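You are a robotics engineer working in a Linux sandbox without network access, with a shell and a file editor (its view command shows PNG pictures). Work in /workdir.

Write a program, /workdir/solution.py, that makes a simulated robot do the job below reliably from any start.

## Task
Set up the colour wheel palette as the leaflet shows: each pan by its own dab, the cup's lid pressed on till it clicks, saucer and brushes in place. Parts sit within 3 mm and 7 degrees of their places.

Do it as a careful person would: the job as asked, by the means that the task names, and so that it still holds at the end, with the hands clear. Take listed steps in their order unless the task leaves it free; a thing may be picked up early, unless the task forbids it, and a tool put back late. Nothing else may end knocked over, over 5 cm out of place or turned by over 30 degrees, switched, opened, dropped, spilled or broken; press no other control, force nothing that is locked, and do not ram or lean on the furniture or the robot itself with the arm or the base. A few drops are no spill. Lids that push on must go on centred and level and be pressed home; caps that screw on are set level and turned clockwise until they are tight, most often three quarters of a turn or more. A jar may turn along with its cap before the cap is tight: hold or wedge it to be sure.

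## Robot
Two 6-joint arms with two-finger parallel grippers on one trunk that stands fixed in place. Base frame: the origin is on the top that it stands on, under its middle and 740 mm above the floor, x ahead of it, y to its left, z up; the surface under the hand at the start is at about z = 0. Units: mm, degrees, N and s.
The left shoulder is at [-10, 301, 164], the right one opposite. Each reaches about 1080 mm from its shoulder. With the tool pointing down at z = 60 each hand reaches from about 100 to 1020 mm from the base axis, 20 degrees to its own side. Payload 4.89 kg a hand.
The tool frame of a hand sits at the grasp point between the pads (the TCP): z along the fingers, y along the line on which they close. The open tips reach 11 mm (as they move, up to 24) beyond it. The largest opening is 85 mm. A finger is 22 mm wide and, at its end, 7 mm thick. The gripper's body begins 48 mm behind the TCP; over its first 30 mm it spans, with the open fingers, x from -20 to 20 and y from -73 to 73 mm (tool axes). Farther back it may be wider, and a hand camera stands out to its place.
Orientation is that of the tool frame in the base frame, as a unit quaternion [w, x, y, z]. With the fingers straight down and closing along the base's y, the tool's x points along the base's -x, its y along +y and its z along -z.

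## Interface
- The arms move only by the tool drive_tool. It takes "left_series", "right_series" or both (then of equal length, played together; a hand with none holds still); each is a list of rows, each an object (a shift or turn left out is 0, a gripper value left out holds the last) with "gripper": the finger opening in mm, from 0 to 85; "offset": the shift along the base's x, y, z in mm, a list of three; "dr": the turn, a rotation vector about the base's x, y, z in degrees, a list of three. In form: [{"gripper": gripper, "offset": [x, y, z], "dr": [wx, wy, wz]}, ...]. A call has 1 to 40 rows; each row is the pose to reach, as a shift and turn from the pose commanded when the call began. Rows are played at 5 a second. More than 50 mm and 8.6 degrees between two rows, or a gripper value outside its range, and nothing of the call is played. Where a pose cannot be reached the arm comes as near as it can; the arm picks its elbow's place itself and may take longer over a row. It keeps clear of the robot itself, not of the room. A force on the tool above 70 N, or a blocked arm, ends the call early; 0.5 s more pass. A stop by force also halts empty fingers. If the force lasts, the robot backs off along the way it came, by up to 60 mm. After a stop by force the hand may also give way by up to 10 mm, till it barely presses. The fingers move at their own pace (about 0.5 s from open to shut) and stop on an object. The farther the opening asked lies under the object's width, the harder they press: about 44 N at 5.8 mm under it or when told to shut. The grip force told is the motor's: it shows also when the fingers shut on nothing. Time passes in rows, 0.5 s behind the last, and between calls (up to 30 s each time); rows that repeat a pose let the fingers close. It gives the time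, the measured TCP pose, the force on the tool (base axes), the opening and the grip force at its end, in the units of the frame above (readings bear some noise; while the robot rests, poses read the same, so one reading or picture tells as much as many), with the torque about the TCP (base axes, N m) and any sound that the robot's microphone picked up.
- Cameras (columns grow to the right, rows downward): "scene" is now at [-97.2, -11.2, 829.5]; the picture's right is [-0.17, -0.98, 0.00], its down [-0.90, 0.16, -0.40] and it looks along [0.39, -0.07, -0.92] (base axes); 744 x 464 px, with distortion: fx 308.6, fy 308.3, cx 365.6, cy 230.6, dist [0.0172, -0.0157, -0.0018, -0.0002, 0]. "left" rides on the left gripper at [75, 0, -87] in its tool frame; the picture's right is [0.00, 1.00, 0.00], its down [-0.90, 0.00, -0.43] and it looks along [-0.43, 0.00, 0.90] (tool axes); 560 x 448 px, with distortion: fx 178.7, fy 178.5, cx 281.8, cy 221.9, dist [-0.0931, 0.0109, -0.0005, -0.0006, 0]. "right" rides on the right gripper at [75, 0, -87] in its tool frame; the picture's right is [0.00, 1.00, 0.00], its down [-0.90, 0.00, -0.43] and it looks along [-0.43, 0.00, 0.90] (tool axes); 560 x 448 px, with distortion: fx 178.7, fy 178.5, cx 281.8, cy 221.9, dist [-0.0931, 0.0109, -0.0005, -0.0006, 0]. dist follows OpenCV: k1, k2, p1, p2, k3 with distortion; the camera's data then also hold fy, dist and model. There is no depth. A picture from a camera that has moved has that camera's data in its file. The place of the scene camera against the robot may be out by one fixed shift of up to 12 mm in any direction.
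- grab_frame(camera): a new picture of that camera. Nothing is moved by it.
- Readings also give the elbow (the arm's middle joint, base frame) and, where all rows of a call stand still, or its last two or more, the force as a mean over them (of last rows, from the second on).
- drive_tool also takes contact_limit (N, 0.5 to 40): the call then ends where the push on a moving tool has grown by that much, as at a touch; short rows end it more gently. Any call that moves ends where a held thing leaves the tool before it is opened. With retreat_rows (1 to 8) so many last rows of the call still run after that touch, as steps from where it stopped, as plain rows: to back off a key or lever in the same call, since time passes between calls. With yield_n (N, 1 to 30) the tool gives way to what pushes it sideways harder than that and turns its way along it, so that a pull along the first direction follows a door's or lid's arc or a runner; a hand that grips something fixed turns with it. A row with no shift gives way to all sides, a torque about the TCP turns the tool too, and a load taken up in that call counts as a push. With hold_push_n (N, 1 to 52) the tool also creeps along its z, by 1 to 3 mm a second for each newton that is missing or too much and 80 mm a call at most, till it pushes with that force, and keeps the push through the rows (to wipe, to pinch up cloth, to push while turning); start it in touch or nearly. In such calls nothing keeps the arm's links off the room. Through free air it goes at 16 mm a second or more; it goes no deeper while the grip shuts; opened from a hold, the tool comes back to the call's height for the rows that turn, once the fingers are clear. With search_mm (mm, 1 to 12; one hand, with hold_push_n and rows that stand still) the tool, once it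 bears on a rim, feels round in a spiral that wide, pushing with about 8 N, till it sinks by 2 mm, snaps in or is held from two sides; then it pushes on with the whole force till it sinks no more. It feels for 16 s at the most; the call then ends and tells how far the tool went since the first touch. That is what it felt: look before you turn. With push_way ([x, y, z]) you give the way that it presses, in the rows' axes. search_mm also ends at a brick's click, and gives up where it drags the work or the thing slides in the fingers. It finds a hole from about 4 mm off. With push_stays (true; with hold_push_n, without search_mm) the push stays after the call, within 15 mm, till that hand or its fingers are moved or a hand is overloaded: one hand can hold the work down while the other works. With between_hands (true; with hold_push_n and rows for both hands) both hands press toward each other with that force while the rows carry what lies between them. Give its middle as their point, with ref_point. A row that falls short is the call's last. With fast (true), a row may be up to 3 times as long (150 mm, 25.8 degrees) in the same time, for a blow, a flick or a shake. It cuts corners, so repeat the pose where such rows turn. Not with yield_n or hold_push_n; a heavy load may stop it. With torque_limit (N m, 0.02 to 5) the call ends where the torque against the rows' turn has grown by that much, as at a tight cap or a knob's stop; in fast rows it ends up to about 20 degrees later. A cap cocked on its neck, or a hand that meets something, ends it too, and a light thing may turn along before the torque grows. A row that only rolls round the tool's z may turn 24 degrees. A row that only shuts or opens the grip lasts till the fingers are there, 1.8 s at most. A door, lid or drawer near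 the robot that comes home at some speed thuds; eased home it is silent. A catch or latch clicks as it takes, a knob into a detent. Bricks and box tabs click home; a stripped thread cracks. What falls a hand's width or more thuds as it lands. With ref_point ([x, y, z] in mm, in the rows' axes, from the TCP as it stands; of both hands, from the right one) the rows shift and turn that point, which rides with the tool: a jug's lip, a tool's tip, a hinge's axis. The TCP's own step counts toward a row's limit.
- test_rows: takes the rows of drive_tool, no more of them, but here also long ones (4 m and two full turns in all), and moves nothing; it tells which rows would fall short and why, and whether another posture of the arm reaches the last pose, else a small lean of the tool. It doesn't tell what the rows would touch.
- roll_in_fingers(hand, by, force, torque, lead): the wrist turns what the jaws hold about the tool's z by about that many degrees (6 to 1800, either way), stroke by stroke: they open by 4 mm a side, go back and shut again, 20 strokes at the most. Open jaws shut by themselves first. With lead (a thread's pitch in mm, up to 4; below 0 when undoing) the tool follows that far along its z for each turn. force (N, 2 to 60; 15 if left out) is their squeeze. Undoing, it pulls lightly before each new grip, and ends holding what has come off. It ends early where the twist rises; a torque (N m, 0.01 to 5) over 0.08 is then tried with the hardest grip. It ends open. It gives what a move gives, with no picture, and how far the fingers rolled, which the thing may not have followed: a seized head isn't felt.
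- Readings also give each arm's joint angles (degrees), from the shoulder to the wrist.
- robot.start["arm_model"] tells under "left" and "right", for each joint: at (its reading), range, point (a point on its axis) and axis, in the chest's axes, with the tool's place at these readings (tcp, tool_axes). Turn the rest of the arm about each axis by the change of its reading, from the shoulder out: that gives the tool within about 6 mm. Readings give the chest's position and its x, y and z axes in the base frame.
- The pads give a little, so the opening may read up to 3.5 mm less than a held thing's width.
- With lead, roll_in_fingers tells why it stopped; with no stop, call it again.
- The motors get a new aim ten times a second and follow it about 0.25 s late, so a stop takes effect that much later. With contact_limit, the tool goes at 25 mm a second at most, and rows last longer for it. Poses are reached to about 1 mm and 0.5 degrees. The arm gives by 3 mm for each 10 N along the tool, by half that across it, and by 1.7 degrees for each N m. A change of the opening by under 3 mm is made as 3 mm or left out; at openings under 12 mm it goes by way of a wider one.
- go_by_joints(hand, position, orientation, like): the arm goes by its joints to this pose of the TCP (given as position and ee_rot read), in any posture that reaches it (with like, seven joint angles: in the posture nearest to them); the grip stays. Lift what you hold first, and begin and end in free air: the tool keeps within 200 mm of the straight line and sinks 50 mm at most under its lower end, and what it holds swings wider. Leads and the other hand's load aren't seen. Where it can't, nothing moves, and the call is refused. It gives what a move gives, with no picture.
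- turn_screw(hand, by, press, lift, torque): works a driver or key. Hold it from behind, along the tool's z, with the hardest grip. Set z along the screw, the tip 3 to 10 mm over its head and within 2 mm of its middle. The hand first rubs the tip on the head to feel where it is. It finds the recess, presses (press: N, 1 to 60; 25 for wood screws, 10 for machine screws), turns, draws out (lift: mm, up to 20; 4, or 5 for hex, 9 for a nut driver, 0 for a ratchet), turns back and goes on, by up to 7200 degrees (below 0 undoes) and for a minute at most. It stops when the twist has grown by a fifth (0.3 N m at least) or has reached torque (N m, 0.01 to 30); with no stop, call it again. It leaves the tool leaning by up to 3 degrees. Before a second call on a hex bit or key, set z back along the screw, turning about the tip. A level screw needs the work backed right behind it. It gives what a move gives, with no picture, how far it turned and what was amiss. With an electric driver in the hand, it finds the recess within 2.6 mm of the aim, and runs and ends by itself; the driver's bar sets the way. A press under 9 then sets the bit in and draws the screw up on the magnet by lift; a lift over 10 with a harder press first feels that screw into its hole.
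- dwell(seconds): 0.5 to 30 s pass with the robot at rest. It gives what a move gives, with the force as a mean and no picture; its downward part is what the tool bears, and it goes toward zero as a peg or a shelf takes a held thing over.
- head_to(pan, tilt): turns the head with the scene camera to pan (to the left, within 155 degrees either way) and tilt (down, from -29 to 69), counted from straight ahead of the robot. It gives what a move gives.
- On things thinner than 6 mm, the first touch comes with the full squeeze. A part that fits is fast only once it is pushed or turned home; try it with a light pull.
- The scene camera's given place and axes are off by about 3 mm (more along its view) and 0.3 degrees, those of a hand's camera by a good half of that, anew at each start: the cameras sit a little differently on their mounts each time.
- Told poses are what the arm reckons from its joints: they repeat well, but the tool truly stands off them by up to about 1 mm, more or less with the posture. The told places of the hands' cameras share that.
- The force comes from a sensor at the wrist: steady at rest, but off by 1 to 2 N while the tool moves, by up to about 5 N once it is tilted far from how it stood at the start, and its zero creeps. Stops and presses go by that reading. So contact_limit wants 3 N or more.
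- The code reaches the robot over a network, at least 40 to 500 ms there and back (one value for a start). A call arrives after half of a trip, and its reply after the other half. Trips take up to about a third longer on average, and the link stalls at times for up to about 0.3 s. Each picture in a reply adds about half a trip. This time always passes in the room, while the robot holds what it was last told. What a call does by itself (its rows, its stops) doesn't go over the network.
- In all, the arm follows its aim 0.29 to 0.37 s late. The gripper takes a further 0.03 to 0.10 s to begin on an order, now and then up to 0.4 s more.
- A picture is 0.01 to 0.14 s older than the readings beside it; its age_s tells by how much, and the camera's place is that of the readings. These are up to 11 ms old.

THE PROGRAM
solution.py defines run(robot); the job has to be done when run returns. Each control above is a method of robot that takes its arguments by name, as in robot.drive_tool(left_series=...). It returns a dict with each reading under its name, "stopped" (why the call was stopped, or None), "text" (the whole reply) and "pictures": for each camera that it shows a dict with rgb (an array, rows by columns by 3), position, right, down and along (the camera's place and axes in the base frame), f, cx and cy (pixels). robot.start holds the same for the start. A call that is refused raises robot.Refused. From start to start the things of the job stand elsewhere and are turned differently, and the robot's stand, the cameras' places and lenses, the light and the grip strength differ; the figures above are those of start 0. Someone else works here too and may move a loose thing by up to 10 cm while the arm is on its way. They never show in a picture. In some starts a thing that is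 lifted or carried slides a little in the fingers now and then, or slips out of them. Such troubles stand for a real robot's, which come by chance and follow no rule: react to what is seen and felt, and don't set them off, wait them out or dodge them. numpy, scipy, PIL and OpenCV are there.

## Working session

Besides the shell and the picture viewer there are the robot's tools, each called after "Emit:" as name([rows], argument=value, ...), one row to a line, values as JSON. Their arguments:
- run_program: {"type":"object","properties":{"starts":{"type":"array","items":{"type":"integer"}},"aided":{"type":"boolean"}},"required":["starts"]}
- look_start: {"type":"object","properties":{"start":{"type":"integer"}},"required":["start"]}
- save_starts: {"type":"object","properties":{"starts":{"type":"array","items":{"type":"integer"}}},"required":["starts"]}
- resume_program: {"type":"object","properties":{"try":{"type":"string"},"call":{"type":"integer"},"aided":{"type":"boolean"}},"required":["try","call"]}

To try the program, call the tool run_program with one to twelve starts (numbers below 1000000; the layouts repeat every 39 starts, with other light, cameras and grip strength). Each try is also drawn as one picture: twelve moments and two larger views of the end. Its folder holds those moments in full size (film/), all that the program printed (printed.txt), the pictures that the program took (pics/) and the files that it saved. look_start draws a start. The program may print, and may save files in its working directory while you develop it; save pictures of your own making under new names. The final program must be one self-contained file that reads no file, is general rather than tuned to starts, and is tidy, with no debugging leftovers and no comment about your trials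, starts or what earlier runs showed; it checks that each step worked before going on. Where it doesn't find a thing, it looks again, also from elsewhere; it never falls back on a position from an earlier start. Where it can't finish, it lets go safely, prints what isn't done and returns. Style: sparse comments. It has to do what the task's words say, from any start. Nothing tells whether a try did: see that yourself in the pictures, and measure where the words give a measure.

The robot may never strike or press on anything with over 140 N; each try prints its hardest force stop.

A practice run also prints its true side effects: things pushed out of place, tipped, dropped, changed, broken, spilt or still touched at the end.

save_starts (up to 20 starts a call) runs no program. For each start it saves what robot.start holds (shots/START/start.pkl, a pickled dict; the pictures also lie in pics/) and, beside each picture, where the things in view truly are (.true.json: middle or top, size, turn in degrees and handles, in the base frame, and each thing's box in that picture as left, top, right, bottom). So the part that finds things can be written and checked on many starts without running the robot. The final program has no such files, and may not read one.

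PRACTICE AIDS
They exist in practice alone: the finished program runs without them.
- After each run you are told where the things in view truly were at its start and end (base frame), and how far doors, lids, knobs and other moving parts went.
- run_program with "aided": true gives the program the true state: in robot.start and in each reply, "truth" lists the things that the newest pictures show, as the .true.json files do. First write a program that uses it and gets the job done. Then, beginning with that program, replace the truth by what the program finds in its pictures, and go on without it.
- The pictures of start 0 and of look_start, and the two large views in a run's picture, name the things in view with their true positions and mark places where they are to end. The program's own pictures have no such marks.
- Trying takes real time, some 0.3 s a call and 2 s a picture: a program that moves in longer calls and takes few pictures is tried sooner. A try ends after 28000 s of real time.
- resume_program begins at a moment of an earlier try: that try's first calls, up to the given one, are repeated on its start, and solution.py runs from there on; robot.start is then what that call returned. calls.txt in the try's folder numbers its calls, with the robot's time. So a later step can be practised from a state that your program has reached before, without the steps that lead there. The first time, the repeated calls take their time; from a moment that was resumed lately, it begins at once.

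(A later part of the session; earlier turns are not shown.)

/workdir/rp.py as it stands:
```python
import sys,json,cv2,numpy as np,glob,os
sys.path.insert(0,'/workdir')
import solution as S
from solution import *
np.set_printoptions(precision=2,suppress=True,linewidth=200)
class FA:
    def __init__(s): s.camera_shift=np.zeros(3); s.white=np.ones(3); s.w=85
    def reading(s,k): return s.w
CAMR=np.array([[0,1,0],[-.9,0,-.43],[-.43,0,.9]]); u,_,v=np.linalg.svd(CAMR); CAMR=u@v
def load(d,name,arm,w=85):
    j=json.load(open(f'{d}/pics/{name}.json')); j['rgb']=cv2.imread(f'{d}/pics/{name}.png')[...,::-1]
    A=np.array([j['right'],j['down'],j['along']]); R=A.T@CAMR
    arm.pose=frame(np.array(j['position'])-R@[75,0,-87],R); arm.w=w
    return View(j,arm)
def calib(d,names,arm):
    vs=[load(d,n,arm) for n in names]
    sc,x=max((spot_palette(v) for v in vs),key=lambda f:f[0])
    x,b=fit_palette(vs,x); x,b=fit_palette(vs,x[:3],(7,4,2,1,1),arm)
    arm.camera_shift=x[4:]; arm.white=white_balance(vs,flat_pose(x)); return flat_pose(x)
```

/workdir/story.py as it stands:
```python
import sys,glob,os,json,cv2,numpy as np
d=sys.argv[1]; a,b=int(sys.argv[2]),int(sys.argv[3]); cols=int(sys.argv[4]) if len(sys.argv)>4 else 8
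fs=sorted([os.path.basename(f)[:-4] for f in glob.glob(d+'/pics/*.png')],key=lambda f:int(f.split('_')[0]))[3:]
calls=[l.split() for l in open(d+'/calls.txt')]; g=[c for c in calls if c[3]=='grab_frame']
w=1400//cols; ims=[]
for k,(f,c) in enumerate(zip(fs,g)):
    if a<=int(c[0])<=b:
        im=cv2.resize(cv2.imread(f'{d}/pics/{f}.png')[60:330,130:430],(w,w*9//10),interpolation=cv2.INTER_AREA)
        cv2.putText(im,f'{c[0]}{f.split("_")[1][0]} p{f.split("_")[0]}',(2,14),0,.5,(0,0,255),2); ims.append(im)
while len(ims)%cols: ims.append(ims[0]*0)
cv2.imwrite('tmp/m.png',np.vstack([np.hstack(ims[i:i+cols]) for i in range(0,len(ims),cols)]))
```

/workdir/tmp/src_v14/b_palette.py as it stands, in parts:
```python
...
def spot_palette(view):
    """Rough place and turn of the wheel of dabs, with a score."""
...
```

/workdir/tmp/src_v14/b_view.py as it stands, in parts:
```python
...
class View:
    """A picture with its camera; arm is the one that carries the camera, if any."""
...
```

View /workdir/tmp/m.png

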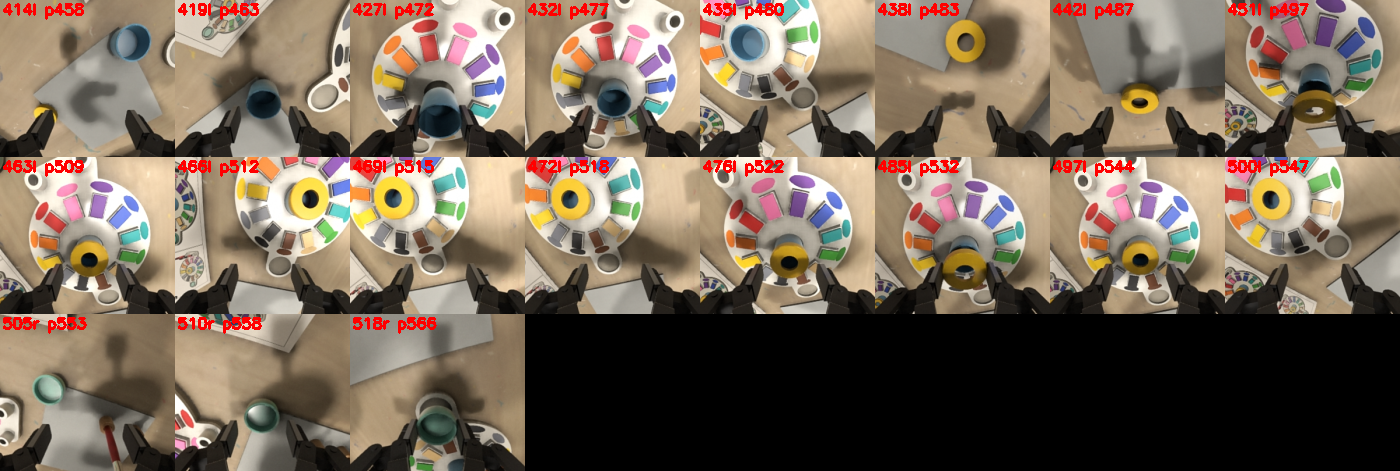

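```bash
cd /workdir && cat > t_w.py <<'E'
from rp import *
import warnings; warnings.simplefilter('ignore')
d='runs/075_start50716'
fs=sorted([os.path.basename(f)[:-4] for f in glob.glob(d+'/pics/*.png')],key=lambda f:int(f.split('_')[0]))[3:]
g=[c for c in (l.split() for l in open(d+'/calls.txt')) if c[3]=='grab_frame']
for f,c in list(zip(fs,g))[8:36]:
    j=json.load(open(f'{d}/pics/{f}.json'))
    pic=dict(j); pic['rgb']=cv2.imread(f'{d}/pics/{f}.png')[...,::-1]
    pic.setdefault('f',j.get('fx'))
    s,x=spot_palette(View(pic))
    R=np.array([j['right'],j['down'],j['along']]).T@CAMR
    print(c[0],c[1],f,np.round(np.array(j['position'])-R@[75,0,-87]),round(float(s),2),x)
E
python3 t_w.py
```

```text
31 42.4 037_right [287. -62. 124.] 0.98 [ 321. -117.  268.]
35 51.0 042_right [ 370. -515.  220.] 0.27 [ 444. -372.   40.]
38 64.8 046_right [ 217. -225.   86.] 0.9 [ 252. -108.  252.]
43 70.6 052_right [ 199. -316.   53.] 0.46 [ 249. -105.  260.]
55 94.2 068_right [ 530. -637.   82.] 0.11 [ 549. -474.   72.]
59 97.0 072_right [ 491. -545.   56.] 0.17 [ 417. -480.    0.]
67 108.4 082_right [ 353. -177.   69.] 0.66 [ 249. -108.  256.]
72 117.1 088_right [ 271. -174.   69.] 0.82 [ 246. -108.  260.]
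75 119.6 091_right [ 308. -267.   89.] 0.77 [ 249. -102.  256.]
80 124.9 097_left [218. 272.  87.] 0.29 [303. 240. 308.]
85 129.2 103_left [162. 176.  62.] 0.41 [441. 147. 168.]
95 145.7 115_left [ 305. -154.   72.] 0.86 [ 249. -105.  256.]
100 153.5 121_left [ 305. -151.   73.] 0.87 [ 249. -105.  252.]
104 162.4 126_left [ 295. -126.   90.] 0.87 [ 249. -105.  256.]
109 171.7 132_right [ 281. -309.   85.] 0.55 [ 255. -105.  256.]
114 176.8 137_right [ 275. -335.   57.] 0.65 [ 255. -108.  252.]
122 186.7 146_right [ 322. -122.   68.] 0.89 [ 252. -108.  252.]
129 196.8 154_right [ 323. -118.   68.] 0.89 [ 252. -108.  256.]
132 200.1 157_right [307. -25.  89.] 0.97 [ 252. -105.  252.]
139 216.7 165_left [101. 197.  87.] 0.53 [ 252. -114.  252.]
144 220.8 171_left [189. 224.  61.] 0.34 [354. 183. 256.]
148 222.5 175_left [188. 224.  60.] 0.33 [450. 210. 212.]
152 224.3 179_left [189. 224.  61.] 0.34 [375. 195. 268.]
161 239.6 189_left [ 182. -121.   68.] 0.87 [ 249. -105.  260.]
167 248.9 196_left [ 180. -115.   68.] 0.88 [ 249. -105.  256.]
171 259.8 201_left [120. -45.  91.] 0.66 [ 252. -105.  256.]
178 277.7 209_right [ 321. -331.   88.] 0.39 [ 255. -105.  252.]
183 284.4 214_right [ 275. -412.   59.] 0.45 [ 255. -102.  252.]
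```

Emit:
run_program(starts=[50701,50702,50705,50709,50712,50714,50718,50722,50726,50728,50731,50735])

```text
start 50701: the program ran to its end; ended at 954 s after 667 calls; force stops 0; side effects: none; picture: runs/076_start50701/film.png
truly, at the start (base frame, mm): colour wheel palette middle [302.0, -20.0, 18.0], turned -90.0 degrees; blue paint pan middle [207.0, 335.0, 14.0], turned 179.0 degrees; orange paint pan middle [188.0, 265.0, 14.0], turned 178.0 degrees; black paint pan middle [184.0, 213.0, 14.0], turned -28.0 degrees; green paint pan middle [257.0, 345.0, 14.0], turned 170.0 degrees; pink paint pan middle [300.0, 277.0, 14.0], turned 126.0 degrees; grey paint pan middle [248.0, 164.0, 11.0], turned -6.0 degrees; red paint pan middle [181.0, -208.0, 12.0], turned -81.0 degrees; teal paint pan middle [175.0, -315.0, 12.0], turned -138.0 degrees; brown paint pan middle [184.0, -418.0, 14.0], turned -80.0 degrees; yellow paint pan middle [324.0, -236.0, 14.0], turned 44.0 degrees; purple paint pan middle [287.0, -320.0, 14.0], turned -9.0 degrees; beige paint pan middle [307.0, -439.0, 11.0], turned -24.0 degrees; wash brush middle [362.0, -332.0, 76.0], turned -90.0 degrees; quill brush middle [362.0, -394.0, 76.0], turned -90.0 degrees; water cup middle [411.0, 231.0, 27.0], turned -64.0 degrees
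truly, at the end (base frame, mm): colour wheel palette middle [300.0, -20.0, 18.0], turned -90.0 degrees; blue paint pan middle [238.0, -67.0, 17.0], turned -150.0 degrees; orange paint pan middle [362.0, -68.0, 17.0], turned 151.0 degrees; black paint pan middle [336.0, 31.0, 17.0], turned -120.0 degrees; green paint pan middle [238.0, 4.0, 17.0], turned 150.0 degrees; pink paint pan middle [300.0, -103.0, 17.0], turned 91.0 degrees; grey paint pan middle [362.0, 4.0, 17.0], turned 30.0 degrees; red paint pan middle [336.0, -94.0, 17.0], turned -60.0 degrees; teal paint pan middle [228.0, -32.0, 17.0], turned -179.0 degrees; brown paint pan middle [300.0, 40.0, 17.0], turned -90.0 degrees; yellow paint pan middle [372.0, -32.0, 17.0], turned 0.0 degrees; purple paint pan middle [265.0, -94.0, 17.0], turned 60.0 degrees; beige paint pan middle [264.0, 31.0, 17.0], turned -60.0 degrees; wash brush middle [334.0, -155.0, 79.0], turned -99.0 degrees; quill brush middle [267.0, -156.0, 79.0], turned -100.0 degrees; water cup middle [299.0, -32.0, 31.0], turned -53.0 degrees
brown pan: it does not go in
Everything is in its place.

start 50702: the program ran to its end; ended at 778 s after 558 calls; force stops 0; side effects: none; picture: runs/076_start50702/film.png
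truly, at the start (base frame, mm): colour wheel palette middle [301.0, -118.0, 18.0], turned -80.0 degrees; blue paint pan middle [177.0, 299.0, 8.0], turned 53.0 degrees; orange paint pan middle [217.0, 180.0, 14.0], turned 2.0 degrees; black paint pan middle [217.0, 112.0, 14.0], turned 12.0 degrees; green paint pan middle [281.0, 280.0, 14.0], turned 158.0 degrees; pink paint pan middle [323.0, 226.0, 14.0], turned -51.0 degrees; grey paint pan middle [317.0, 99.0, 14.0], turned 122.0 degrees; red paint pan middle [189.0, -347.0, 14.0], turned -158.0 degrees; teal paint pan middle [217.0, -420.0, 14.0], turned -12.0 degrees; brown paint pan middle [218.0, -508.0, 14.0], turned -50.0 degrees; yellow paint pan middle [267.0, -344.0, 14.0], turned 132.0 degrees; purple paint pan middle [272.0, -456.0, 14.0], turned -98.0 degrees; beige paint pan middle [340.0, -538.0, 11.0], turned 15.0 degrees; wash brush middle [362.0, -432.0, 76.0], turned -90.0 degrees; quill brush middle [362.0, -494.0, 76.0], turned -90.0 degrees; water cup middle [397.0, 131.0, 28.0], turned 28.0 degrees
truly, at the end (base frame, mm): colour wheel palette middle [300.0, -118.0, 18.0], turned -80.0 degrees; blue paint pan middle [247.0, -176.0, 17.0], turned -140.0 degrees; orange paint pan middle [369.0, -155.0, 17.0], turned -20.0 degrees; black paint pan middle [327.0, -62.0, 17.0], turned 70.0 degrees; green paint pan middle [234.0, -106.0, 17.0], turned 160.0 degrees; pink paint pan middle [314.0, -201.0, 17.0], turned 99.0 degrees; grey paint pan middle [357.0, -84.0, 17.0], turned 40.0 degrees; red paint pan middle [348.0, -185.0, 17.0], turned -50.0 degrees; teal paint pan middle [231.0, -143.0, 17.0], turned 10.0 degrees; brown paint pan middle [289.0, -59.0, 17.0], turned -80.0 degrees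; yellow paint pan middle [373.0, -118.0, 17.0], turned -170.0 degrees; purple paint pan middle [277.0, -197.0, 17.0], turned -110.0 degrees; beige paint pan middle [255.0, -75.0, 17.0], turned -50.0 degrees; wash brush middle [356.0, -246.0, 79.0], turned -91.0 degrees; quill brush middle [290.0, -257.0, 79.0], turned -49.0 degrees; water cup middle [302.0, -130.0, 31.0], turned 28.0 degrees
Everything is in its place.

start 50705: the program ran to its end; ended at 832 s after 635 calls; force stops 0; side effects: none; picture: runs/076_start50705/film.png
truly, at the start (base frame, mm): colour wheel palette middle [316.0, -18.0, 18.0], turned -91.0 degrees; blue paint pan middle [212.0, 390.0, 13.0], turned -41.0 degrees; orange paint pan middle [178.0, 252.0, 13.0], turned -25.0 degrees; black paint pan middle [237.0, 224.0, 14.0], turned 158.0 degrees; green paint pan middle [259.0, 330.0, 14.0], turned -54.0 degrees; pink paint pan middle [287.0, 280.0, 14.0], turned -1.0 degrees; grey paint pan middle [287.0, 212.0, 14.0], turned 4.0 degrees; red paint pan middle [197.0, -213.0, 8.0], turned -142.0 degrees; teal paint pan middle [214.0, -342.0, 14.0], turned -16.0 degrees; brown paint pan middle [233.0, -414.0, 14.0], turned 89.0 degrees; yellow paint pan middle [272.0, -295.0, 14.0], turned 79.0 degrees; purple paint pan middle [316.0, -343.0, 14.0], turned -36.0 degrees; beige paint pan middle [280.0, -415.0, 14.0], turned 7.0 degrees; wash brush middle [358.0, -364.0, 76.0], turned -94.0 degrees; quill brush middle [354.0, -426.0, 76.0], turned -94.0 degrees; water cup middle [379.0, 196.0, 28.0], turned 5.0 degrees
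truly, at the end (base frame, mm): colour wheel palette middle [314.0, -18.0, 18.0], turned -92.0 degrees; blue paint pan middle [251.0, -64.0, 17.0], turned 28.0 degrees; orange paint pan middle [375.0, -68.0, 17.0], turned -32.0 degrees; black paint pan middle [352.0, 31.0, 17.0], turned 59.0 degrees; green paint pan middle [253.0, 8.0, 17.0], turned 148.0 degrees; pink paint pan middle [311.0, -102.0, 17.0], turned -91.0 degrees; grey paint pan middle [378.0, 5.0, 17.0], turned 28.0 degrees; red paint pan middle [348.0, -93.0, 17.0], turned -62.0 degrees; teal paint pan middle [242.0, -27.0, 17.0], turned -2.0 degrees; brown paint pan middle [317.0, 43.0, 17.0], turned 87.0 degrees; yellow paint pan middle [386.0, -33.0, 17.0], turned -2.0 degrees; purple paint pan middle [276.0, -91.0, 17.0], turned 58.0 degrees; beige paint pan middle [280.0, 34.0, 17.0], turned 118.0 degrees; wash brush middle [343.0, -155.0, 79.0], turned -88.0 degrees; quill brush middle [276.0, -151.0, 79.0], turned -86.0 degrees; water cup middle [314.0, -30.0, 31.0], turned 12.0 degrees
orange pan: it is not where it was
orange pan: it slipped out of the fingers
Everything is in its place.

start 50709: the program ran to its end; ended at 991 s after 583 calls; force stops 0; side effects: none; picture: runs/076_start50709/film.png
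truly, at the start (base frame, mm): colour wheel palette middle [244.0, -31.0, 18.0], turned 13.0 degrees; blue paint pan middle [180.0, 366.0, 14.0], turned -101.0 degrees; orange paint pan middle [223.0, 282.0, 14.0], turned -35.0 degrees; black paint pan middle [222.0, 203.0, 14.0], turned 98.0 degrees; green paint pan middle [275.0, 370.0, 14.0], turned -11.0 degrees; pink paint pan middle [277.0, 302.0, 14.0], turned 0.0 degrees; grey paint pan middle [283.0, 255.0, 14.0], turned 5.0 degrees; red paint pan middle [174.0, -221.0, 12.0], turned -29.0 degrees; teal paint pan middle [174.0, -344.0, 12.0], turned 39.0 degrees; brown paint pan middle [185.0, -405.0, 14.0], turned 53.0 degrees; yellow paint pan middle [338.0, -264.0, 14.0], turned -45.0 degrees; purple paint pan middle [271.0, -325.0, 14.0], turned 107.0 degrees; beige paint pan middle [288.0, -439.0, 11.0], turned -59.0 degrees; wash brush middle [362.0, -332.0, 76.0], turned -90.0 degrees; quill brush middle [362.0, -394.0, 76.0], turned -90.0 degrees; water cup middle [359.0, 271.0, 28.0], turned -16.0 degrees
truly, at the end (base frame, mm): colour wheel palette middle [243.0, -35.0, 18.0], turned 15.0 degrees; blue paint pan middle [305.0, -83.0, 17.0], turned 135.0 degrees; orange paint pan middle [273.0, 38.0, 17.0], turned -105.0 degrees; black paint pan middle [184.0, -13.0, 17.0], turned 165.0 degrees; green paint pan middle [235.0, -102.0, 17.0], turned 75.0 degrees; pink paint pan middle [323.0, -13.0, 17.0], turned 15.0 degrees; grey paint pan middle [203.0, 19.0, 17.0], turned -46.0 degrees; red paint pan middle [306.0, 18.0, 17.0], turned 45.0 degrees; teal paint pan middle [272.0, -102.0, 17.0], turned 106.0 degrees; brown paint pan middle [185.0, -51.0, 17.0], turned -165.0 degrees; yellow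 paint pan middle [236.0, 38.0, 17.0], turned 105.0 degrees; purple paint pan middle [323.0, -51.0, 17.0], turned 165.0 degrees; beige paint pan middle [203.0, -82.0, 17.0], turned 45.0 degrees; wash brush middle [366.0, 32.0, 79.0], turned -95.0 degrees; quill brush middle [382.0, -33.0, 79.0], turned -95.0 degrees; water cup middle [255.0, -33.0, 31.0], turned -21.0 degrees
purple pan: it is not where it was
beige pan: it does not go in
Everything is in its place.

start 50712: the program ran to its end; ended at 868 s after 582 calls; force stops 0; side effects: none; picture: runs/076_start50712/film.png
truly, at the start (base frame, mm): colour wheel palette middle [310.0, -110.0, 18.0], turned 99.0 degrees; blue paint pan middle [201.0, 274.0, 14.0], turned 42.0 degrees; orange paint pan middle [217.0, 180.0, 14.0], turned 2.0 degrees; black paint pan middle [217.0, 112.0, 14.0], turned 12.0 degrees; green paint pan middle [265.0, 292.0, 12.0], turned 10.0 degrees; pink paint pan middle [287.0, 180.0, 14.0], turned -1.0 degrees; grey paint pan middle [287.0, 112.0, 14.0], turned 4.0 degrees; red paint pan middle [186.0, -360.0, 14.0], turned 132.0 degrees; teal paint pan middle [232.0, -438.0, 14.0], turned 158.0 degrees; brown paint pan middle [175.0, -535.0, 8.0], turned -21.0 degrees; yellow paint pan middle [286.0, -318.0, 14.0], turned 138.0 degrees; purple paint pan middle [305.0, -414.0, 14.0], turned -8.0 degrees; beige paint pan middle [313.0, -521.0, 14.0], turned -58.0 degrees; wash brush middle [362.0, -432.0, 76.0], turned -90.0 degrees; quill brush middle [362.0, -494.0, 76.0], turned -90.0 degrees; water cup middle [372.0, 122.0, 28.0], turned 16.0 degrees
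truly, at the end (base frame, mm): colour wheel palette middle [308.0, -113.0, 18.0], turned 98.0 degrees; blue paint pan middle [363.0, -57.0, 17.0], turned 38.0 degrees; orange paint pan middle [240.0, -75.0, 17.0], turned -22.0 degrees; black paint pan middle [279.0, -168.0, 17.0], turned -112.0 degrees; green paint pan middle [373.0, -128.0, 17.0], turned -22.0 degrees; pink paint pan middle [296.0, -30.0, 17.0], turned -82.0 degrees; grey paint pan middle [250.0, -146.0, 17.0], turned -142.0 degrees; red paint pan middle [262.0, -45.0, 17.0], turned 128.0 degrees; teal paint pan middle [377.0, -91.0, 17.0], turned -172.0 degrees; brown paint pan middle [316.0, -173.0, 17.0], turned 98.0 degrees; yellow paint pan middle [235.0, -111.0, 17.0], turned -172.0 degrees; purple paint pan middle [333.0, -35.0, 17.0], turned 68.0 degrees; beige paint pan middle [350.0, -158.0, 17.0], turned -52.0 degrees; wash brush middle [256.0, 16.0, 79.0], turned -93.0 degrees; quill brush middle [322.0, 25.0, 79.0], turned -92.0 degrees; water cup middle [306.0, -102.0, 31.0], turned 15.0 degrees
green pan: it is not where it was
grey pan: stopped while lifting
Everything is in its place.

start 50714: the program ran to its end; ended at 701 s after 520 calls; force stops 0; side effects: none; picture: runs/076_start50714/film.png
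truly, at the start (base frame, mm): colour wheel palette middle [316.0, -13.0, 18.0], turned -86.0 degrees; blue paint pan middle [206.0, 312.0, 14.0], turned 16.0 degrees; orange paint pan middle [209.0, 273.0, 14.0], turned 5.0 degrees; black paint pan middle [200.0, 209.0, 14.0], turned 51.0 degrees; green paint pan middle [297.0, 396.0, 11.0], turned 93.0 degrees; pink paint pan middle [262.0, 289.0, 14.0], turned 91.0 degrees; grey paint pan middle [254.0, 182.0, 14.0], turned -168.0 degrees; red paint pan middle [173.0, -264.0, 12.0], turned 48.0 degrees; teal paint pan middle [186.0, -322.0, 14.0], turned 1.0 degrees; brown paint pan middle [228.0, -414.0, 14.0], turned -156.0 degrees; yellow paint pan middle [257.0, -287.0, 14.0], turned -127.0 degrees; purple paint pan middle [248.0, -362.0, 14.0], turned 32.0 degrees; beige paint pan middle [340.0, -438.0, 11.0], turned -38.0 degrees; wash brush middle [362.0, -332.0, 76.0], turned -90.0 degrees; quill brush middle [362.0, -394.0, 76.0], turned -90.0 degrees; water cup middle [350.0, 235.0, 28.0], turned -138.0 degrees
truly, at the end (base frame, mm): colour wheel palette middle [314.0, -13.0, 18.0], turned -86.0 degrees; blue paint pan middle [255.0, -65.0, 17.0], turned -146.0 degrees; orange paint pan middle [380.0, -56.0, 17.0], turned -26.0 degrees; black paint pan middle [347.0, 40.0, 17.0], turned -116.0 degrees; green paint pan middle [251.0, 7.0, 17.0], turned 154.0 degrees; pink paint pan middle [320.0, -97.0, 17.0], turned 94.0 degrees; grey paint pan middle [375.0, 16.0, 17.0], turned -146.0 degrees; red paint pan middle [356.0, -84.0, 17.0], turned 124.0 degrees; teal paint pan middle [243.0, -29.0, 17.0], turned 4.0 degrees; brown paint pan middle [310.0, 47.0, 17.0], turned 94.0 degrees; yellow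 paint pan middle [387.0, -20.0, 17.0], turned -176.0 degrees; purple paint pan middle [284.0, -89.0, 17.0], turned 64.0 degrees; beige paint pan middle [276.0, 35.0, 17.0], turned -56.0 degrees; wash brush middle [357.0, -145.0, 79.0], turned -97.0 degrees; quill brush middle [290.0, -150.0, 79.0], turned -96.0 degrees; water cup middle [316.0, -24.0, 31.0], turned -143.0 degrees
Everything is in its place.

start 50718: the program ran to its end; ended at 2020 s after 1147 calls; force stops 1, the hardest at 71 N; side effects: none; picture: runs/076_start50718/film.png
truly, at the start (base frame, mm): colour wheel palette middle [261.0, 6.0, 18.0], turned -5.0 degrees; blue paint pan middle [191.0, 327.0, 14.0], turned 172.0 degrees; orange paint pan middle [214.0, 275.0, 14.0], turned 5.0 degrees; black paint pan middle [243.0, 224.0, 14.0], turned -84.0 degrees; green paint pan middle [270.0, 388.0, 13.0], turned 93.0 degrees; pink paint pan middle [268.0, 316.0, 14.0], turned 79.0 degrees; grey paint pan middle [330.0, 170.0, 12.0], turned -177.0 degrees; red paint pan middle [181.0, -229.0, 11.0], turned -140.0 degrees; teal paint pan middle [246.0, -297.0, 14.0], turned -69.0 degrees; yellow paint pan middle [315.0, -255.0, 14.0], turned 39.0 degrees; purple paint pan middle [335.0, -326.0, 14.0], turned 83.0 degrees; beige paint pan middle [353.0, -430.0, 11.0], turned 176.0 degrees; wash brush middle [373.0, -326.0, 76.0], turned -91.0 degrees; quill brush middle [372.0, -388.0, 76.0], turned -91.0 degrees; water cup middle [379.0, 253.0, 28.0], turned 99.0 degrees; glazed saucer middle [387.0, -230.0, 15.0], turned 120.0 degrees
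truly, at the end (base frame, mm): colour wheel palette middle [258.0, 6.0, 18.0], turned -5.0 degrees; blue paint pan middle [300.0, -60.0, 17.0], turned 114.0 degrees; orange paint pan middle [311.0, 64.0, 17.0], turned -125.0 degrees; black paint pan middle [211.0, 46.0, 17.0], turned -35.0 degrees; green paint pan middle [229.0, -54.0, 17.0], turned 55.0 degrees; pink paint pan middle [341.0, -2.0, 17.0], turned -6.0 degrees; grey paint pan middle [222.0, 64.0, 26.0], turned 147.0 degrees; red paint pan middle [335.0, 35.0, 17.0], turned -155.0 degrees; teal paint pan middle [263.0, -67.0, 17.0], turned -95.0 degrees; brown paint pan middle [198.0, 11.0, 17.0], turned -5.0 degrees; yellow paint pan middle [277.0, 76.0, 17.0], turned 85.0 degrees; purple paint pan middle [329.0, -36.0, 17.0], turned 145.0 degrees; beige paint pan middle [204.0, -26.0, 17.0], turned -155.0 degrees; wash brush middle [396.0, 27.0, 79.0], turned -96.0 degrees; quill brush middle [389.0, -39.0, 79.0], turned -96.0 degrees; water cup middle [269.0, 5.0, 31.0], turned 93.0 degrees
grey pan: it is not where it was
grey pan: it is not where it was
grey pan: it is not where it was
grey pan: it is not where it was
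grey pan: it is not where it was
grey pan: it is not where it was
grey pan: it is not where it was
grey pan: it is not where it was
grey pan: it is not where it was
grey pan: it is not where it was
grey pan: it is not where it was
grey pan: it is not where it was
grey pan: it is not where it was
grey pan: it is not where it was
grey pan: it is not where it was
grey pan: it is not where it was
grey pan: it is not where it was
Not done: grey pan

start 50722: the program ran to its end; ended at 825 s after 616 calls; force stops 0; side effects: none; picture: runs/076_start50722/film.png
truly, at the start (base frame, mm): colour wheel palette middle [314.0, -77.0, 18.0], turned -88.0 degrees; blue paint pan middle [217.0, 298.0, 14.0], turned 2.0 degrees; orange paint pan middle [235.0, 226.0, 14.0], turned -122.0 degrees; black paint pan middle [217.0, 162.0, 14.0], turned 12.0 degrees; green paint pan middle [268.0, 315.0, 14.0], turned 123.0 degrees; pink paint pan middle [332.0, 207.0, 14.0], turned -123.0 degrees; grey paint pan middle [304.0, 154.0, 14.0], turned -72.0 degrees; red paint pan middle [183.0, -285.0, 14.0], turned -63.0 degrees; teal paint pan middle [206.0, -351.0, 14.0], turned -103.0 degrees; brown paint pan middle [196.0, -425.0, 14.0], turned -114.0 degrees; yellow paint pan middle [300.0, -279.0, 14.0], turned 22.0 degrees; purple paint pan middle [266.0, -381.0, 14.0], turned -87.0 degrees; beige paint pan middle [285.0, -485.0, 11.0], turned 175.0 degrees; wash brush middle [362.0, -382.0, 76.0], turned -90.0 degrees; quill brush middle [362.0, -444.0, 76.0], turned -90.0 degrees; water cup middle [374.0, 137.0, 28.0], turned -121.0 degrees
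truly, at the end (base frame, mm): colour wheel palette middle [314.0, -78.0, 18.0], turned -87.0 degrees; blue paint pan middle [254.0, -129.0, 17.0], turned -147.0 degrees; orange paint pan middle [379.0, -123.0, 17.0], turned 153.0 degrees; black paint pan middle [348.0, -26.0, 17.0], turned 62.0 degrees; green paint pan middle [251.0, -56.0, 17.0], turned 153.0 degrees; pink paint pan middle [318.0, -162.0, 17.0], turned 92.0 degrees; grey paint pan middle [375.0, -52.0, 17.0], turned -148.0 degrees; red paint pan middle [354.0, -150.0, 17.0], turned 123.0 degrees; teal paint pan middle [243.0, -94.0, 17.0], turned 2.0 degrees; brown paint pan middle [312.0, -18.0, 17.0], turned 93.0 degrees; yellow paint pan middle [386.0, -86.0, 17.0], turned 3.0 degrees; purple paint pan middle [281.0, -154.0, 17.0], turned -117.0 degrees; beige paint pan middle [276.0, -30.0, 17.0], turned 123.0 degrees; wash brush middle [354.0, -212.0, 79.0], turned -96.0 degrees; quill brush middle [288.0, -215.0, 79.0], turned -97.0 degrees; water cup middle [314.0, -90.0, 31.0], turned -130.0 degrees
pink pan: it is not where it was
teal pan: it is not where it was
Everything is in its place.

start 50726: the program ran to its end; ended at 898 s after 575 calls; force stops 0; side effects: none; picture: runs/076_start50726/film.png
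truly, at the start (base frame, mm): colour wheel palette middle [248.0, 1.0, 18.0], turned -88.0 degrees; orange paint pan middle [201.0, 265.0, 14.0], turned 138.0 degrees; black paint pan middle [232.0, 207.0, 14.0], turned 152.0 degrees; green paint pan middle [305.0, 389.0, 14.0], turned -96.0 degrees; pink paint pan middle [276.0, 269.0, 14.0], turned -128.0 degrees; grey paint pan middle [288.0, 208.0, 14.0], turned -138.0 degrees; red paint pan middle [231.0, -214.0, 12.0], turned -170.0 degrees; brown paint pan middle [235.0, -431.0, 14.0], turned -165.0 degrees; yellow paint pan middle [291.0, -260.0, 14.0], turned -8.0 degrees; purple paint pan middle [277.0, -311.0, 14.0], turned 96.0 degrees; beige paint pan middle [283.0, -424.0, 14.0], turned -78.0 degrees; wash brush middle [365.0, -340.0, 76.0], turned -90.0 degrees; quill brush middle [365.0, -402.0, 76.0], turned -90.0 degrees; water cup middle [381.0, 249.0, 28.0], turned -40.0 degrees; glazed saucer middle [359.0, -229.0, 15.0], turned -166.0 degrees; splash lid middle [391.0, 334.0, 12.0], turned 147.0 degrees
truly, at the end (base frame, mm): colour wheel palette middle [249.0, -1.0, 18.0], turned -88.0 degrees; blue paint pan middle [189.0, -50.0, 17.0], turned -148.0 degrees; orange paint pan middle [313.0, -45.0, 17.0], turned 152.0 degrees; black paint pan middle [284.0, 52.0, 17.0], turned 62.0 degrees; green paint pan middle [186.0, 21.0, 17.0], turned -28.0 degrees; pink paint pan middle [253.0, -84.0, 17.0], turned -88.0 degrees; grey paint pan middle [311.0, 26.0, 17.0], turned -148.0 degrees; red paint pan middle [288.0, -73.0, 17.0], turned -58.0 degrees; teal paint pan middle [177.0, -15.0, 17.0], turned -178.0 degrees; brown paint pan middle [247.0, 60.0, 17.0], turned 92.0 degrees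; yellow paint pan middle [322.0, -10.0, 17.0], turned 2.0 degrees; purple paint pan middle [216.0, -75.0, 17.0], turned 62.0 degrees; beige paint pan middle [212.0, 49.0, 17.0], turned -58.0 degrees; wash brush middle [288.0, -134.0, 79.0], turned -98.0 degrees; quill brush middle [221.0, -137.0, 79.0], turned -38.0 degrees; water cup middle [249.0, -13.0, 31.0], turned -47.0 degrees
Everything is in its place.

start 50728: the program ran to its end; ended at 829 s after 527 calls; force stops 0; side effects: none; picture: runs/076_start50728/film.png
truly, at the start (base frame, mm): colour wheel palette middle [253.0, -40.0, 18.0], turned -11.0 degrees; blue paint pan middle [246.0, 352.0, 14.0], turned -143.0 degrees; orange paint pan middle [230.0, 261.0, 14.0], turned 17.0 degrees; black paint pan middle [250.0, 160.0, 13.0], turned 105.0 degrees; green paint pan middle [292.0, 386.0, 12.0], turned -88.0 degrees; pink paint pan middle [289.0, 271.0, 14.0], turned 0.0 degrees; grey paint pan middle [301.0, 170.0, 14.0], turned 100.0 degrees; red paint pan middle [241.0, -294.0, 14.0], turned 109.0 degrees; teal paint pan middle [231.0, -368.0, 14.0], turned -55.0 degrees; brown paint pan middle [250.0, -435.0, 14.0], turned 166.0 degrees; yellow paint pan middle [297.0, -278.0, 14.0], turned -7.0 degrees; purple paint pan middle [303.0, -365.0, 14.0], turned -156.0 degrees; beige paint pan middle [329.0, -418.0, 14.0], turned 95.0 degrees; wash brush middle [373.0, -357.0, 76.0], turned -89.0 degrees; quill brush middle [374.0, -419.0, 76.0], turned -89.0 degrees; water cup middle [366.0, 204.0, 28.0], turned -89.0 degrees
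truly, at the end (base frame, mm): colour wheel palette middle [253.0, -40.0, 18.0], turned -10.0 degrees; blue paint pan middle [288.0, -111.0, 17.0], turned -70.0 degrees; orange paint pan middle [310.0, 12.0, 17.0], turned 49.0 degrees; black paint pan middle [209.0, 5.0, 17.0], turned -40.0 degrees; green paint pan middle [217.0, -98.0, 17.0], turned 49.0 degrees; pink paint pan middle [334.0, -55.0, 17.0], turned -11.0 degrees; grey paint pan middle [240.0, 26.0, 17.0], turned 110.0 degrees; red paint pan middle [332.0, -18.0, 17.0], turned 20.0 degrees; teal paint pan middle [251.0, -113.0, 17.0], turned -101.0 degrees; brown paint pan middle [193.0, -30.0, 17.0], turned 170.0 degrees; yellow paint pan middle [277.0, 28.0, 17.0], turned 80.0 degrees; purple paint pan middle [319.0, -89.0, 17.0], turned 140.0 degrees; beige paint pan middle [197.0, -67.0, 17.0], turned -160.0 degrees; wash brush middle [392.0, -32.0, 79.0], turned -81.0 degrees; quill brush middle [379.0, -97.0, 79.0], turned -80.0 degrees; water cup middle [264.0, -43.0, 31.0], turned -79.0 degrees
Everything is in its place.

start 50731: the program ran to its end; ended at 715 s after 558 calls; force stops 0; side effects: none; picture: runs/076_start50731/film.png
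truly, at the start (base frame, mm): colour wheel palette middle [301.0, -16.0, 18.0], turned -90.0 degrees; blue paint pan middle [226.0, 338.0, 14.0], turned 130.0 degrees; orange paint pan middle [220.0, 285.0, 14.0], turned -3.0 degrees; black paint pan middle [215.0, 217.0, 14.0], turned 7.0 degrees; green paint pan middle [291.0, 397.0, 12.0], turned -103.0 degrees; pink paint pan middle [290.0, 279.0, 14.0], turned -6.0 degrees; grey paint pan middle [284.0, 212.0, 14.0], turned -1.0 degrees; red paint pan middle [182.0, -227.0, 14.0], turned -114.0 degrees; teal paint pan middle [227.0, -291.0, 14.0], turned 101.0 degrees; brown paint pan middle [210.0, -415.0, 14.0], turned 41.0 degrees; yellow paint pan middle [280.0, -252.0, 14.0], turned -13.0 degrees; purple paint pan middle [273.0, -320.0, 14.0], turned -14.0 degrees; beige paint pan middle [285.0, -365.0, 14.0], turned 162.0 degrees; wash brush middle [347.0, -338.0, 76.0], turned -95.0 degrees; quill brush middle [341.0, -400.0, 76.0], turned -95.0 degrees; water cup middle [388.0, 220.0, 28.0], turned 54.0 degrees
truly, at the end (base frame, mm): colour wheel palette middle [299.0, -16.0, 18.0], turned -89.0 degrees; blue paint pan middle [238.0, -64.0, 17.0], turned 32.0 degrees; orange paint pan middle [362.0, -63.0, 17.0], turned -29.0 degrees; black paint pan middle [335.0, 35.0, 17.0], turned 61.0 degrees; green paint pan middle [236.0, 8.0, 17.0], turned -29.0 degrees; pink paint pan middle [300.0, -99.0, 17.0], turned -90.0 degrees; grey paint pan middle [361.0, 9.0, 17.0], turned 31.0 degrees; red paint pan middle [336.0, -89.0, 17.0], turned -59.0 degrees; teal paint pan middle [228.0, -28.0, 17.0], turned -179.0 degrees; brown paint pan middle [299.0, 44.0, 17.0], turned -89.0 degrees; yellow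 paint pan middle [372.0, -26.0, 17.0], turned 1.0 degrees; purple paint pan middle [265.0, -90.0, 17.0], turned 61.0 degrees; beige paint pan middle [263.0, 34.0, 17.0], turned -60.0 degrees; wash brush middle [334.0, -151.0, 79.0], turned -103.0 degrees; quill brush middle [268.0, -152.0, 79.0], turned -104.0 degrees; water cup middle [300.0, -27.0, 31.0], turned 45.0 degrees
Everything is in its place.

start 50735: the program ran to its end; ended at 872 s after 594 calls; force stops 0; side effects: none; picture: runs/076_start50735/film.png
truly, at the start (base frame, mm): colour wheel palette middle [302.0, -20.0, 18.0], turned -90.0 degrees; blue paint pan middle [214.0, 371.0, 14.0], turned 2.0 degrees; orange paint pan middle [240.0, 293.0, 14.0], turned 11.0 degrees; black paint pan middle [174.0, 208.0, 12.0], turned -141.0 degrees; green paint pan middle [316.0, 388.0, 13.0], turned 41.0 degrees; pink paint pan middle [321.0, 281.0, 14.0], turned 84.0 degrees; grey paint pan middle [264.0, 177.0, 14.0], turned 44.0 degrees; red paint pan middle [212.0, -208.0, 12.0], turned 118.0 degrees; teal paint pan middle [178.0, -340.0, 13.0], turned -54.0 degrees; brown paint pan middle [179.0, -437.0, 12.0], turned -139.0 degrees; yellow paint pan middle [287.0, -252.0, 14.0], turned -8.0 degrees; purple paint pan middle [237.0, -360.0, 14.0], turned -19.0 degrees; beige paint pan middle [287.0, -438.0, 12.0], turned -57.0 degrees; wash brush middle [362.0, -332.0, 76.0], turned -90.0 degrees; quill brush middle [362.0, -394.0, 76.0], turned -90.0 degrees; water cup middle [412.0, 217.0, 26.0], turned -81.0 degrees
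truly, at the end (base frame, mm): colour wheel palette middle [302.0, -21.0, 18.0], turned -90.0 degrees; blue paint pan middle [239.0, -68.0, 17.0], turned -151.0 degrees; orange paint pan middle [364.0, -69.0, 17.0], turned -30.0 degrees; black paint pan middle [338.0, 30.0, 17.0], turned -120.0 degrees; green paint pan middle [239.0, 4.0, 17.0], turned -30.0 degrees; pink paint pan middle [301.0, -105.0, 17.0], turned 90.0 degrees; grey paint pan middle [364.0, 3.0, 17.0], turned 29.0 degrees; red paint pan middle [337.0, -95.0, 17.0], turned 120.0 degrees; teal paint pan middle [230.0, -33.0, 17.0], turned -1.0 degrees; brown paint pan middle [302.0, 39.0, 17.0], turned -90.0 degrees; yellow paint pan middle [374.0, -34.0, 17.0], turned 0.0 degrees; purple paint pan middle [266.0, -94.0, 17.0], turned 60.0 degrees; beige paint pan middle [266.0, 30.0, 17.0], turned -60.0 degrees; wash brush middle [335.0, -157.0, 79.0], turned -80.0 degrees; quill brush middle [268.0, -156.0, 79.0], turned -80.0 degrees; water cup middle [301.0, -32.0, 31.0], turned -67.0 degrees
grey pan: stopped while lifting
Everything is in its place.
```

```bash
cd /workdir && cat runs/076_start50718/printed.txt | head -5; python3 story.py runs/076_start50718 290 560 8; cp tmp/m.png tmp/m1.png; cat t_zoom.py; cat rp.py
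```

```text
grey pan: it is not where it was
grey pan: it is not where it was
grey pan: it is not where it was
grey pan: it is not where it was
grey pan: it is not where it was
import sys,glob,os,json,cv2,numpy as np
import solution as S
d=sys.argv[1]; p=np.array(list(map(float,sys.argv[2].split(',')))); a=int(sys.argv[3]); tiles=[]
for f in sorted(glob.glob(d+'/pics/*.png'),key=lambda f:int(os.path.basename(f).split('_')[0])):
    n=int(os.path.basename(f).split('_')[0])
    if n<a: continue
    j=json.load(open(f[:-4]+'.json')); im=cv2.imread(f); j['rgb']=im[...,::-1]
    v=S.View(j); uv=v.project(p); r=S.norm(p-v.origin)
    if r>330 or not (30<uv[0]<530 and 30<uv[1]<330): continue
    h=int(45*v.scale(p))
    t=cv2.resize(cv2.getRectSubPix(im,(2*h,2*h),tuple(map(float,uv))),(280,280),interpolation=cv2.INTER_CUBIC)
    cv2.putText(t,f'{n} {r:.0f}mm',(3,16),0,.55,(0,0,255),2); tiles.append(t)
tiles=tiles[:15]
while len(tiles)%5: tiles.append(tiles[0]*0)
cv2.imwrite('tmp/m.png',np.vstack([np.hstack(tiles[i:i+5]) for i in range(0,len(tiles),5)]))
import sys,json,cv2,numpy as np,glob,os
sys.path.insert(0,'/workdir')
import solution as S
from solution import *
np.set_printoptions(precision=2,suppress=True,linewidth=200)
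class FA:
    def __init__(s): s.camera_shift=np.zeros(3); s.white=np.ones(3); s.w=85
    def reading(s,k): return s.w
CAMR=np.array([[0,1,0],[-.9,0,-.43],[-.43,0,.9]]); u,_,v=np.linalg.svd(CAMR); CAMR=u@v
def load(d,name,arm,w=85):
    j=json.load(open(f'{d}/pics/{name}.json')); j['rgb']=cv2.imread(f'{d}/pics/{name}.png')[...,::-1]
    A=np.array([j['right'],j['down'],j['along']]); R=A.T@CAMR
    arm.pose=frame(np.array(j['position'])-R@[75,0,-87],R); arm.w=w
    return View(j,arm)
def calib(d,names,arm):
    vs=[load(d,n,arm) for n in names]
    sc,x=max((spot_palette(v) for v in vs),key=lambda f:f[0])
    x,b=fit_palette(vs,x); x,b=fit_palette(vs,x[:3],(7,4,2,1,1),arm)
    arm.camera_shift=x[4:]; arm.white=white_balance(vs,flat_pose(x)); return flat_pose(x)
```

View /workdir/tmp/m1.png

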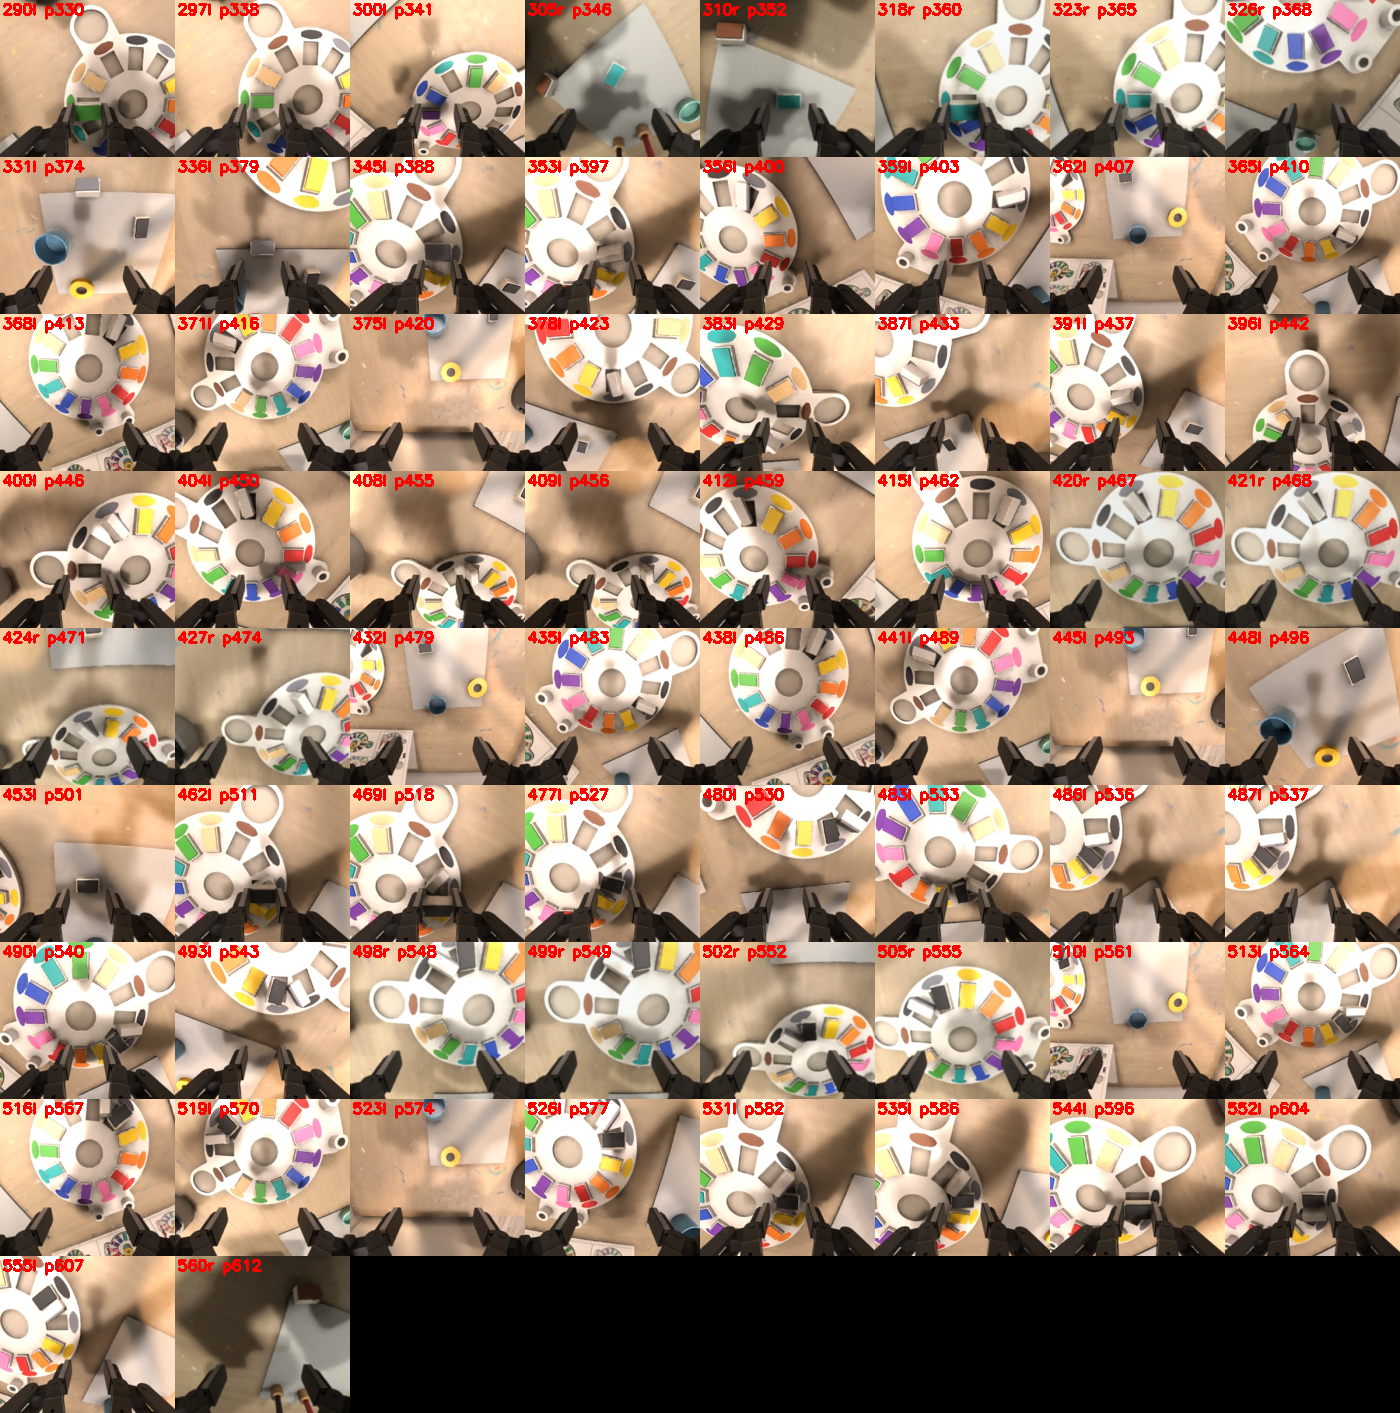

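View /workdir/runs/076_start50718/film.png

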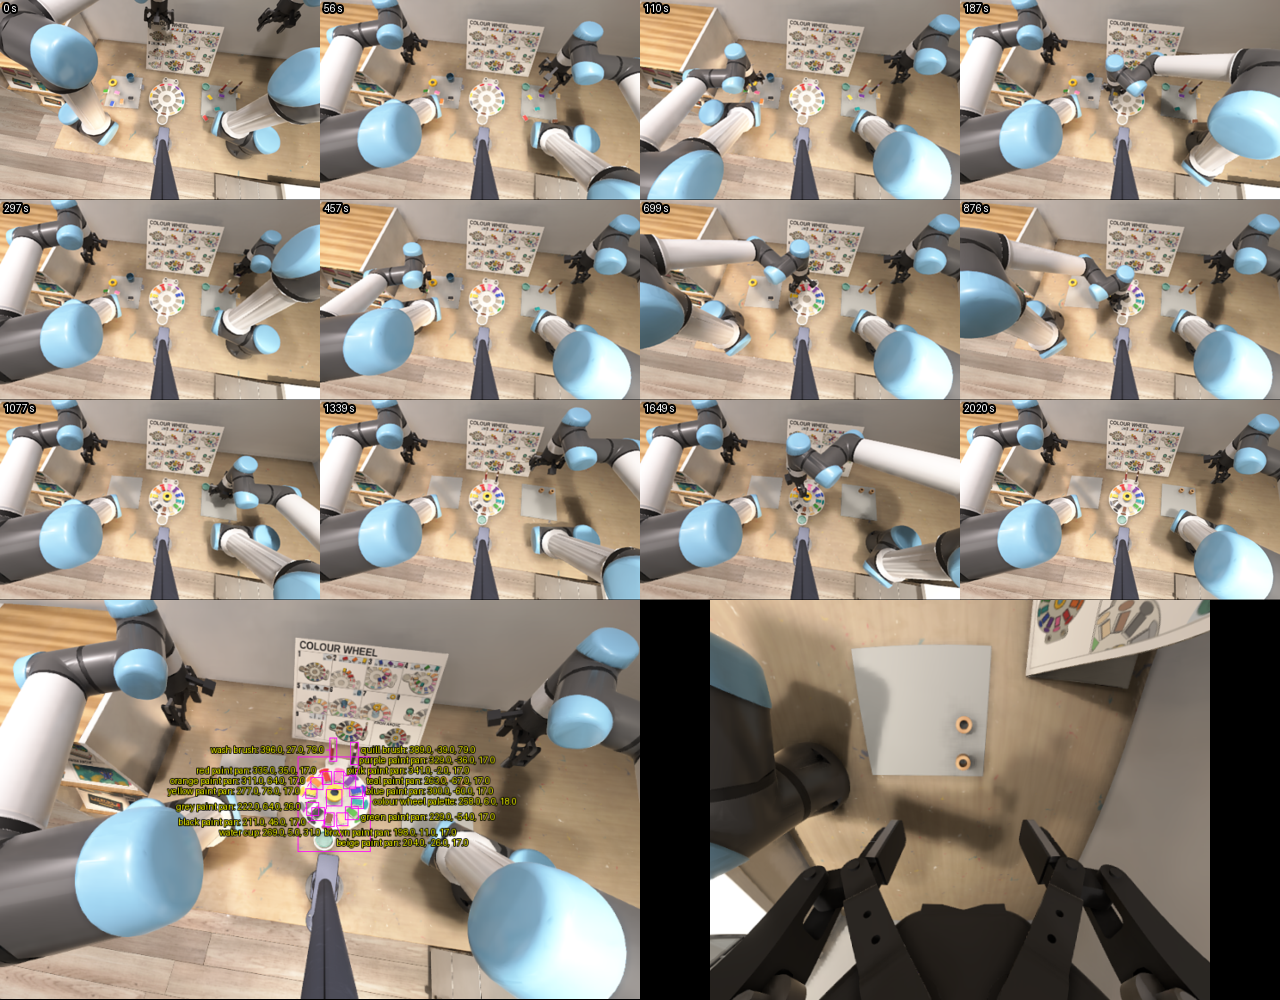

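```bash
cd /workdir && sed -n 330,362p runs/076_start50718/calls.txt | tr '\n' ';'; python3 t_zoom.py runs/076_start50718 236,66,20 388; cp tmp/m.png tmp/m1.png; python3 - <<'E'
import cv2,numpy as np
d='runs/076_start50718/pics/'
ims=[cv2.resize(cv2.imread(d+f'{n}_left.png')[190:340,205:365],(640,600),interpolation=cv2.INTER_CUBIC) for n in (379,388,397)]
cv2.imwrite('tmp/m2.png',cv2.resize(np.hstack(ims),None,fx=.75,fy=.75,interpolation=cv2.INTER_AREA))
E
```

```text
330 541.0 s drive_tool;331 541.3 s grab_frame;332 543.2 s drive_tool;333 543.6 s test_rows;334 545.4 s drive_tool;335 545.7 s test_rows;336 546.0 s grab_frame;337 547.6 s drive_tool;338 548.8 s drive_tool;339 550.6 s drive_tool;340 552.1 s drive_tool;341 553.7 s drive_tool;342 554.0 s test_rows;343 557.4 s drive_tool;344 557.7 s test_rows;345 558.0 s grab_frame;346 559.7 s drive_tool;347 561.7 s drive_tool;348 563.0 s drive_tool;349 564.6 s drive_tool;350 580.6 s drive_tool;351 582.2 s drive_tool;352 584.2 s drive_tool;353 584.6 s grab_frame;354 585.1 s test_rows;355 588.0 s drive_tool;356 588.4 s grab_frame;357 589.0 s test_rows;358 591.9 s drive_tool;359 592.2 s grab_frame;360 592.9 s test_rows;361 595.3 s drive_tool;362 595.6 s grab_frame;
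```

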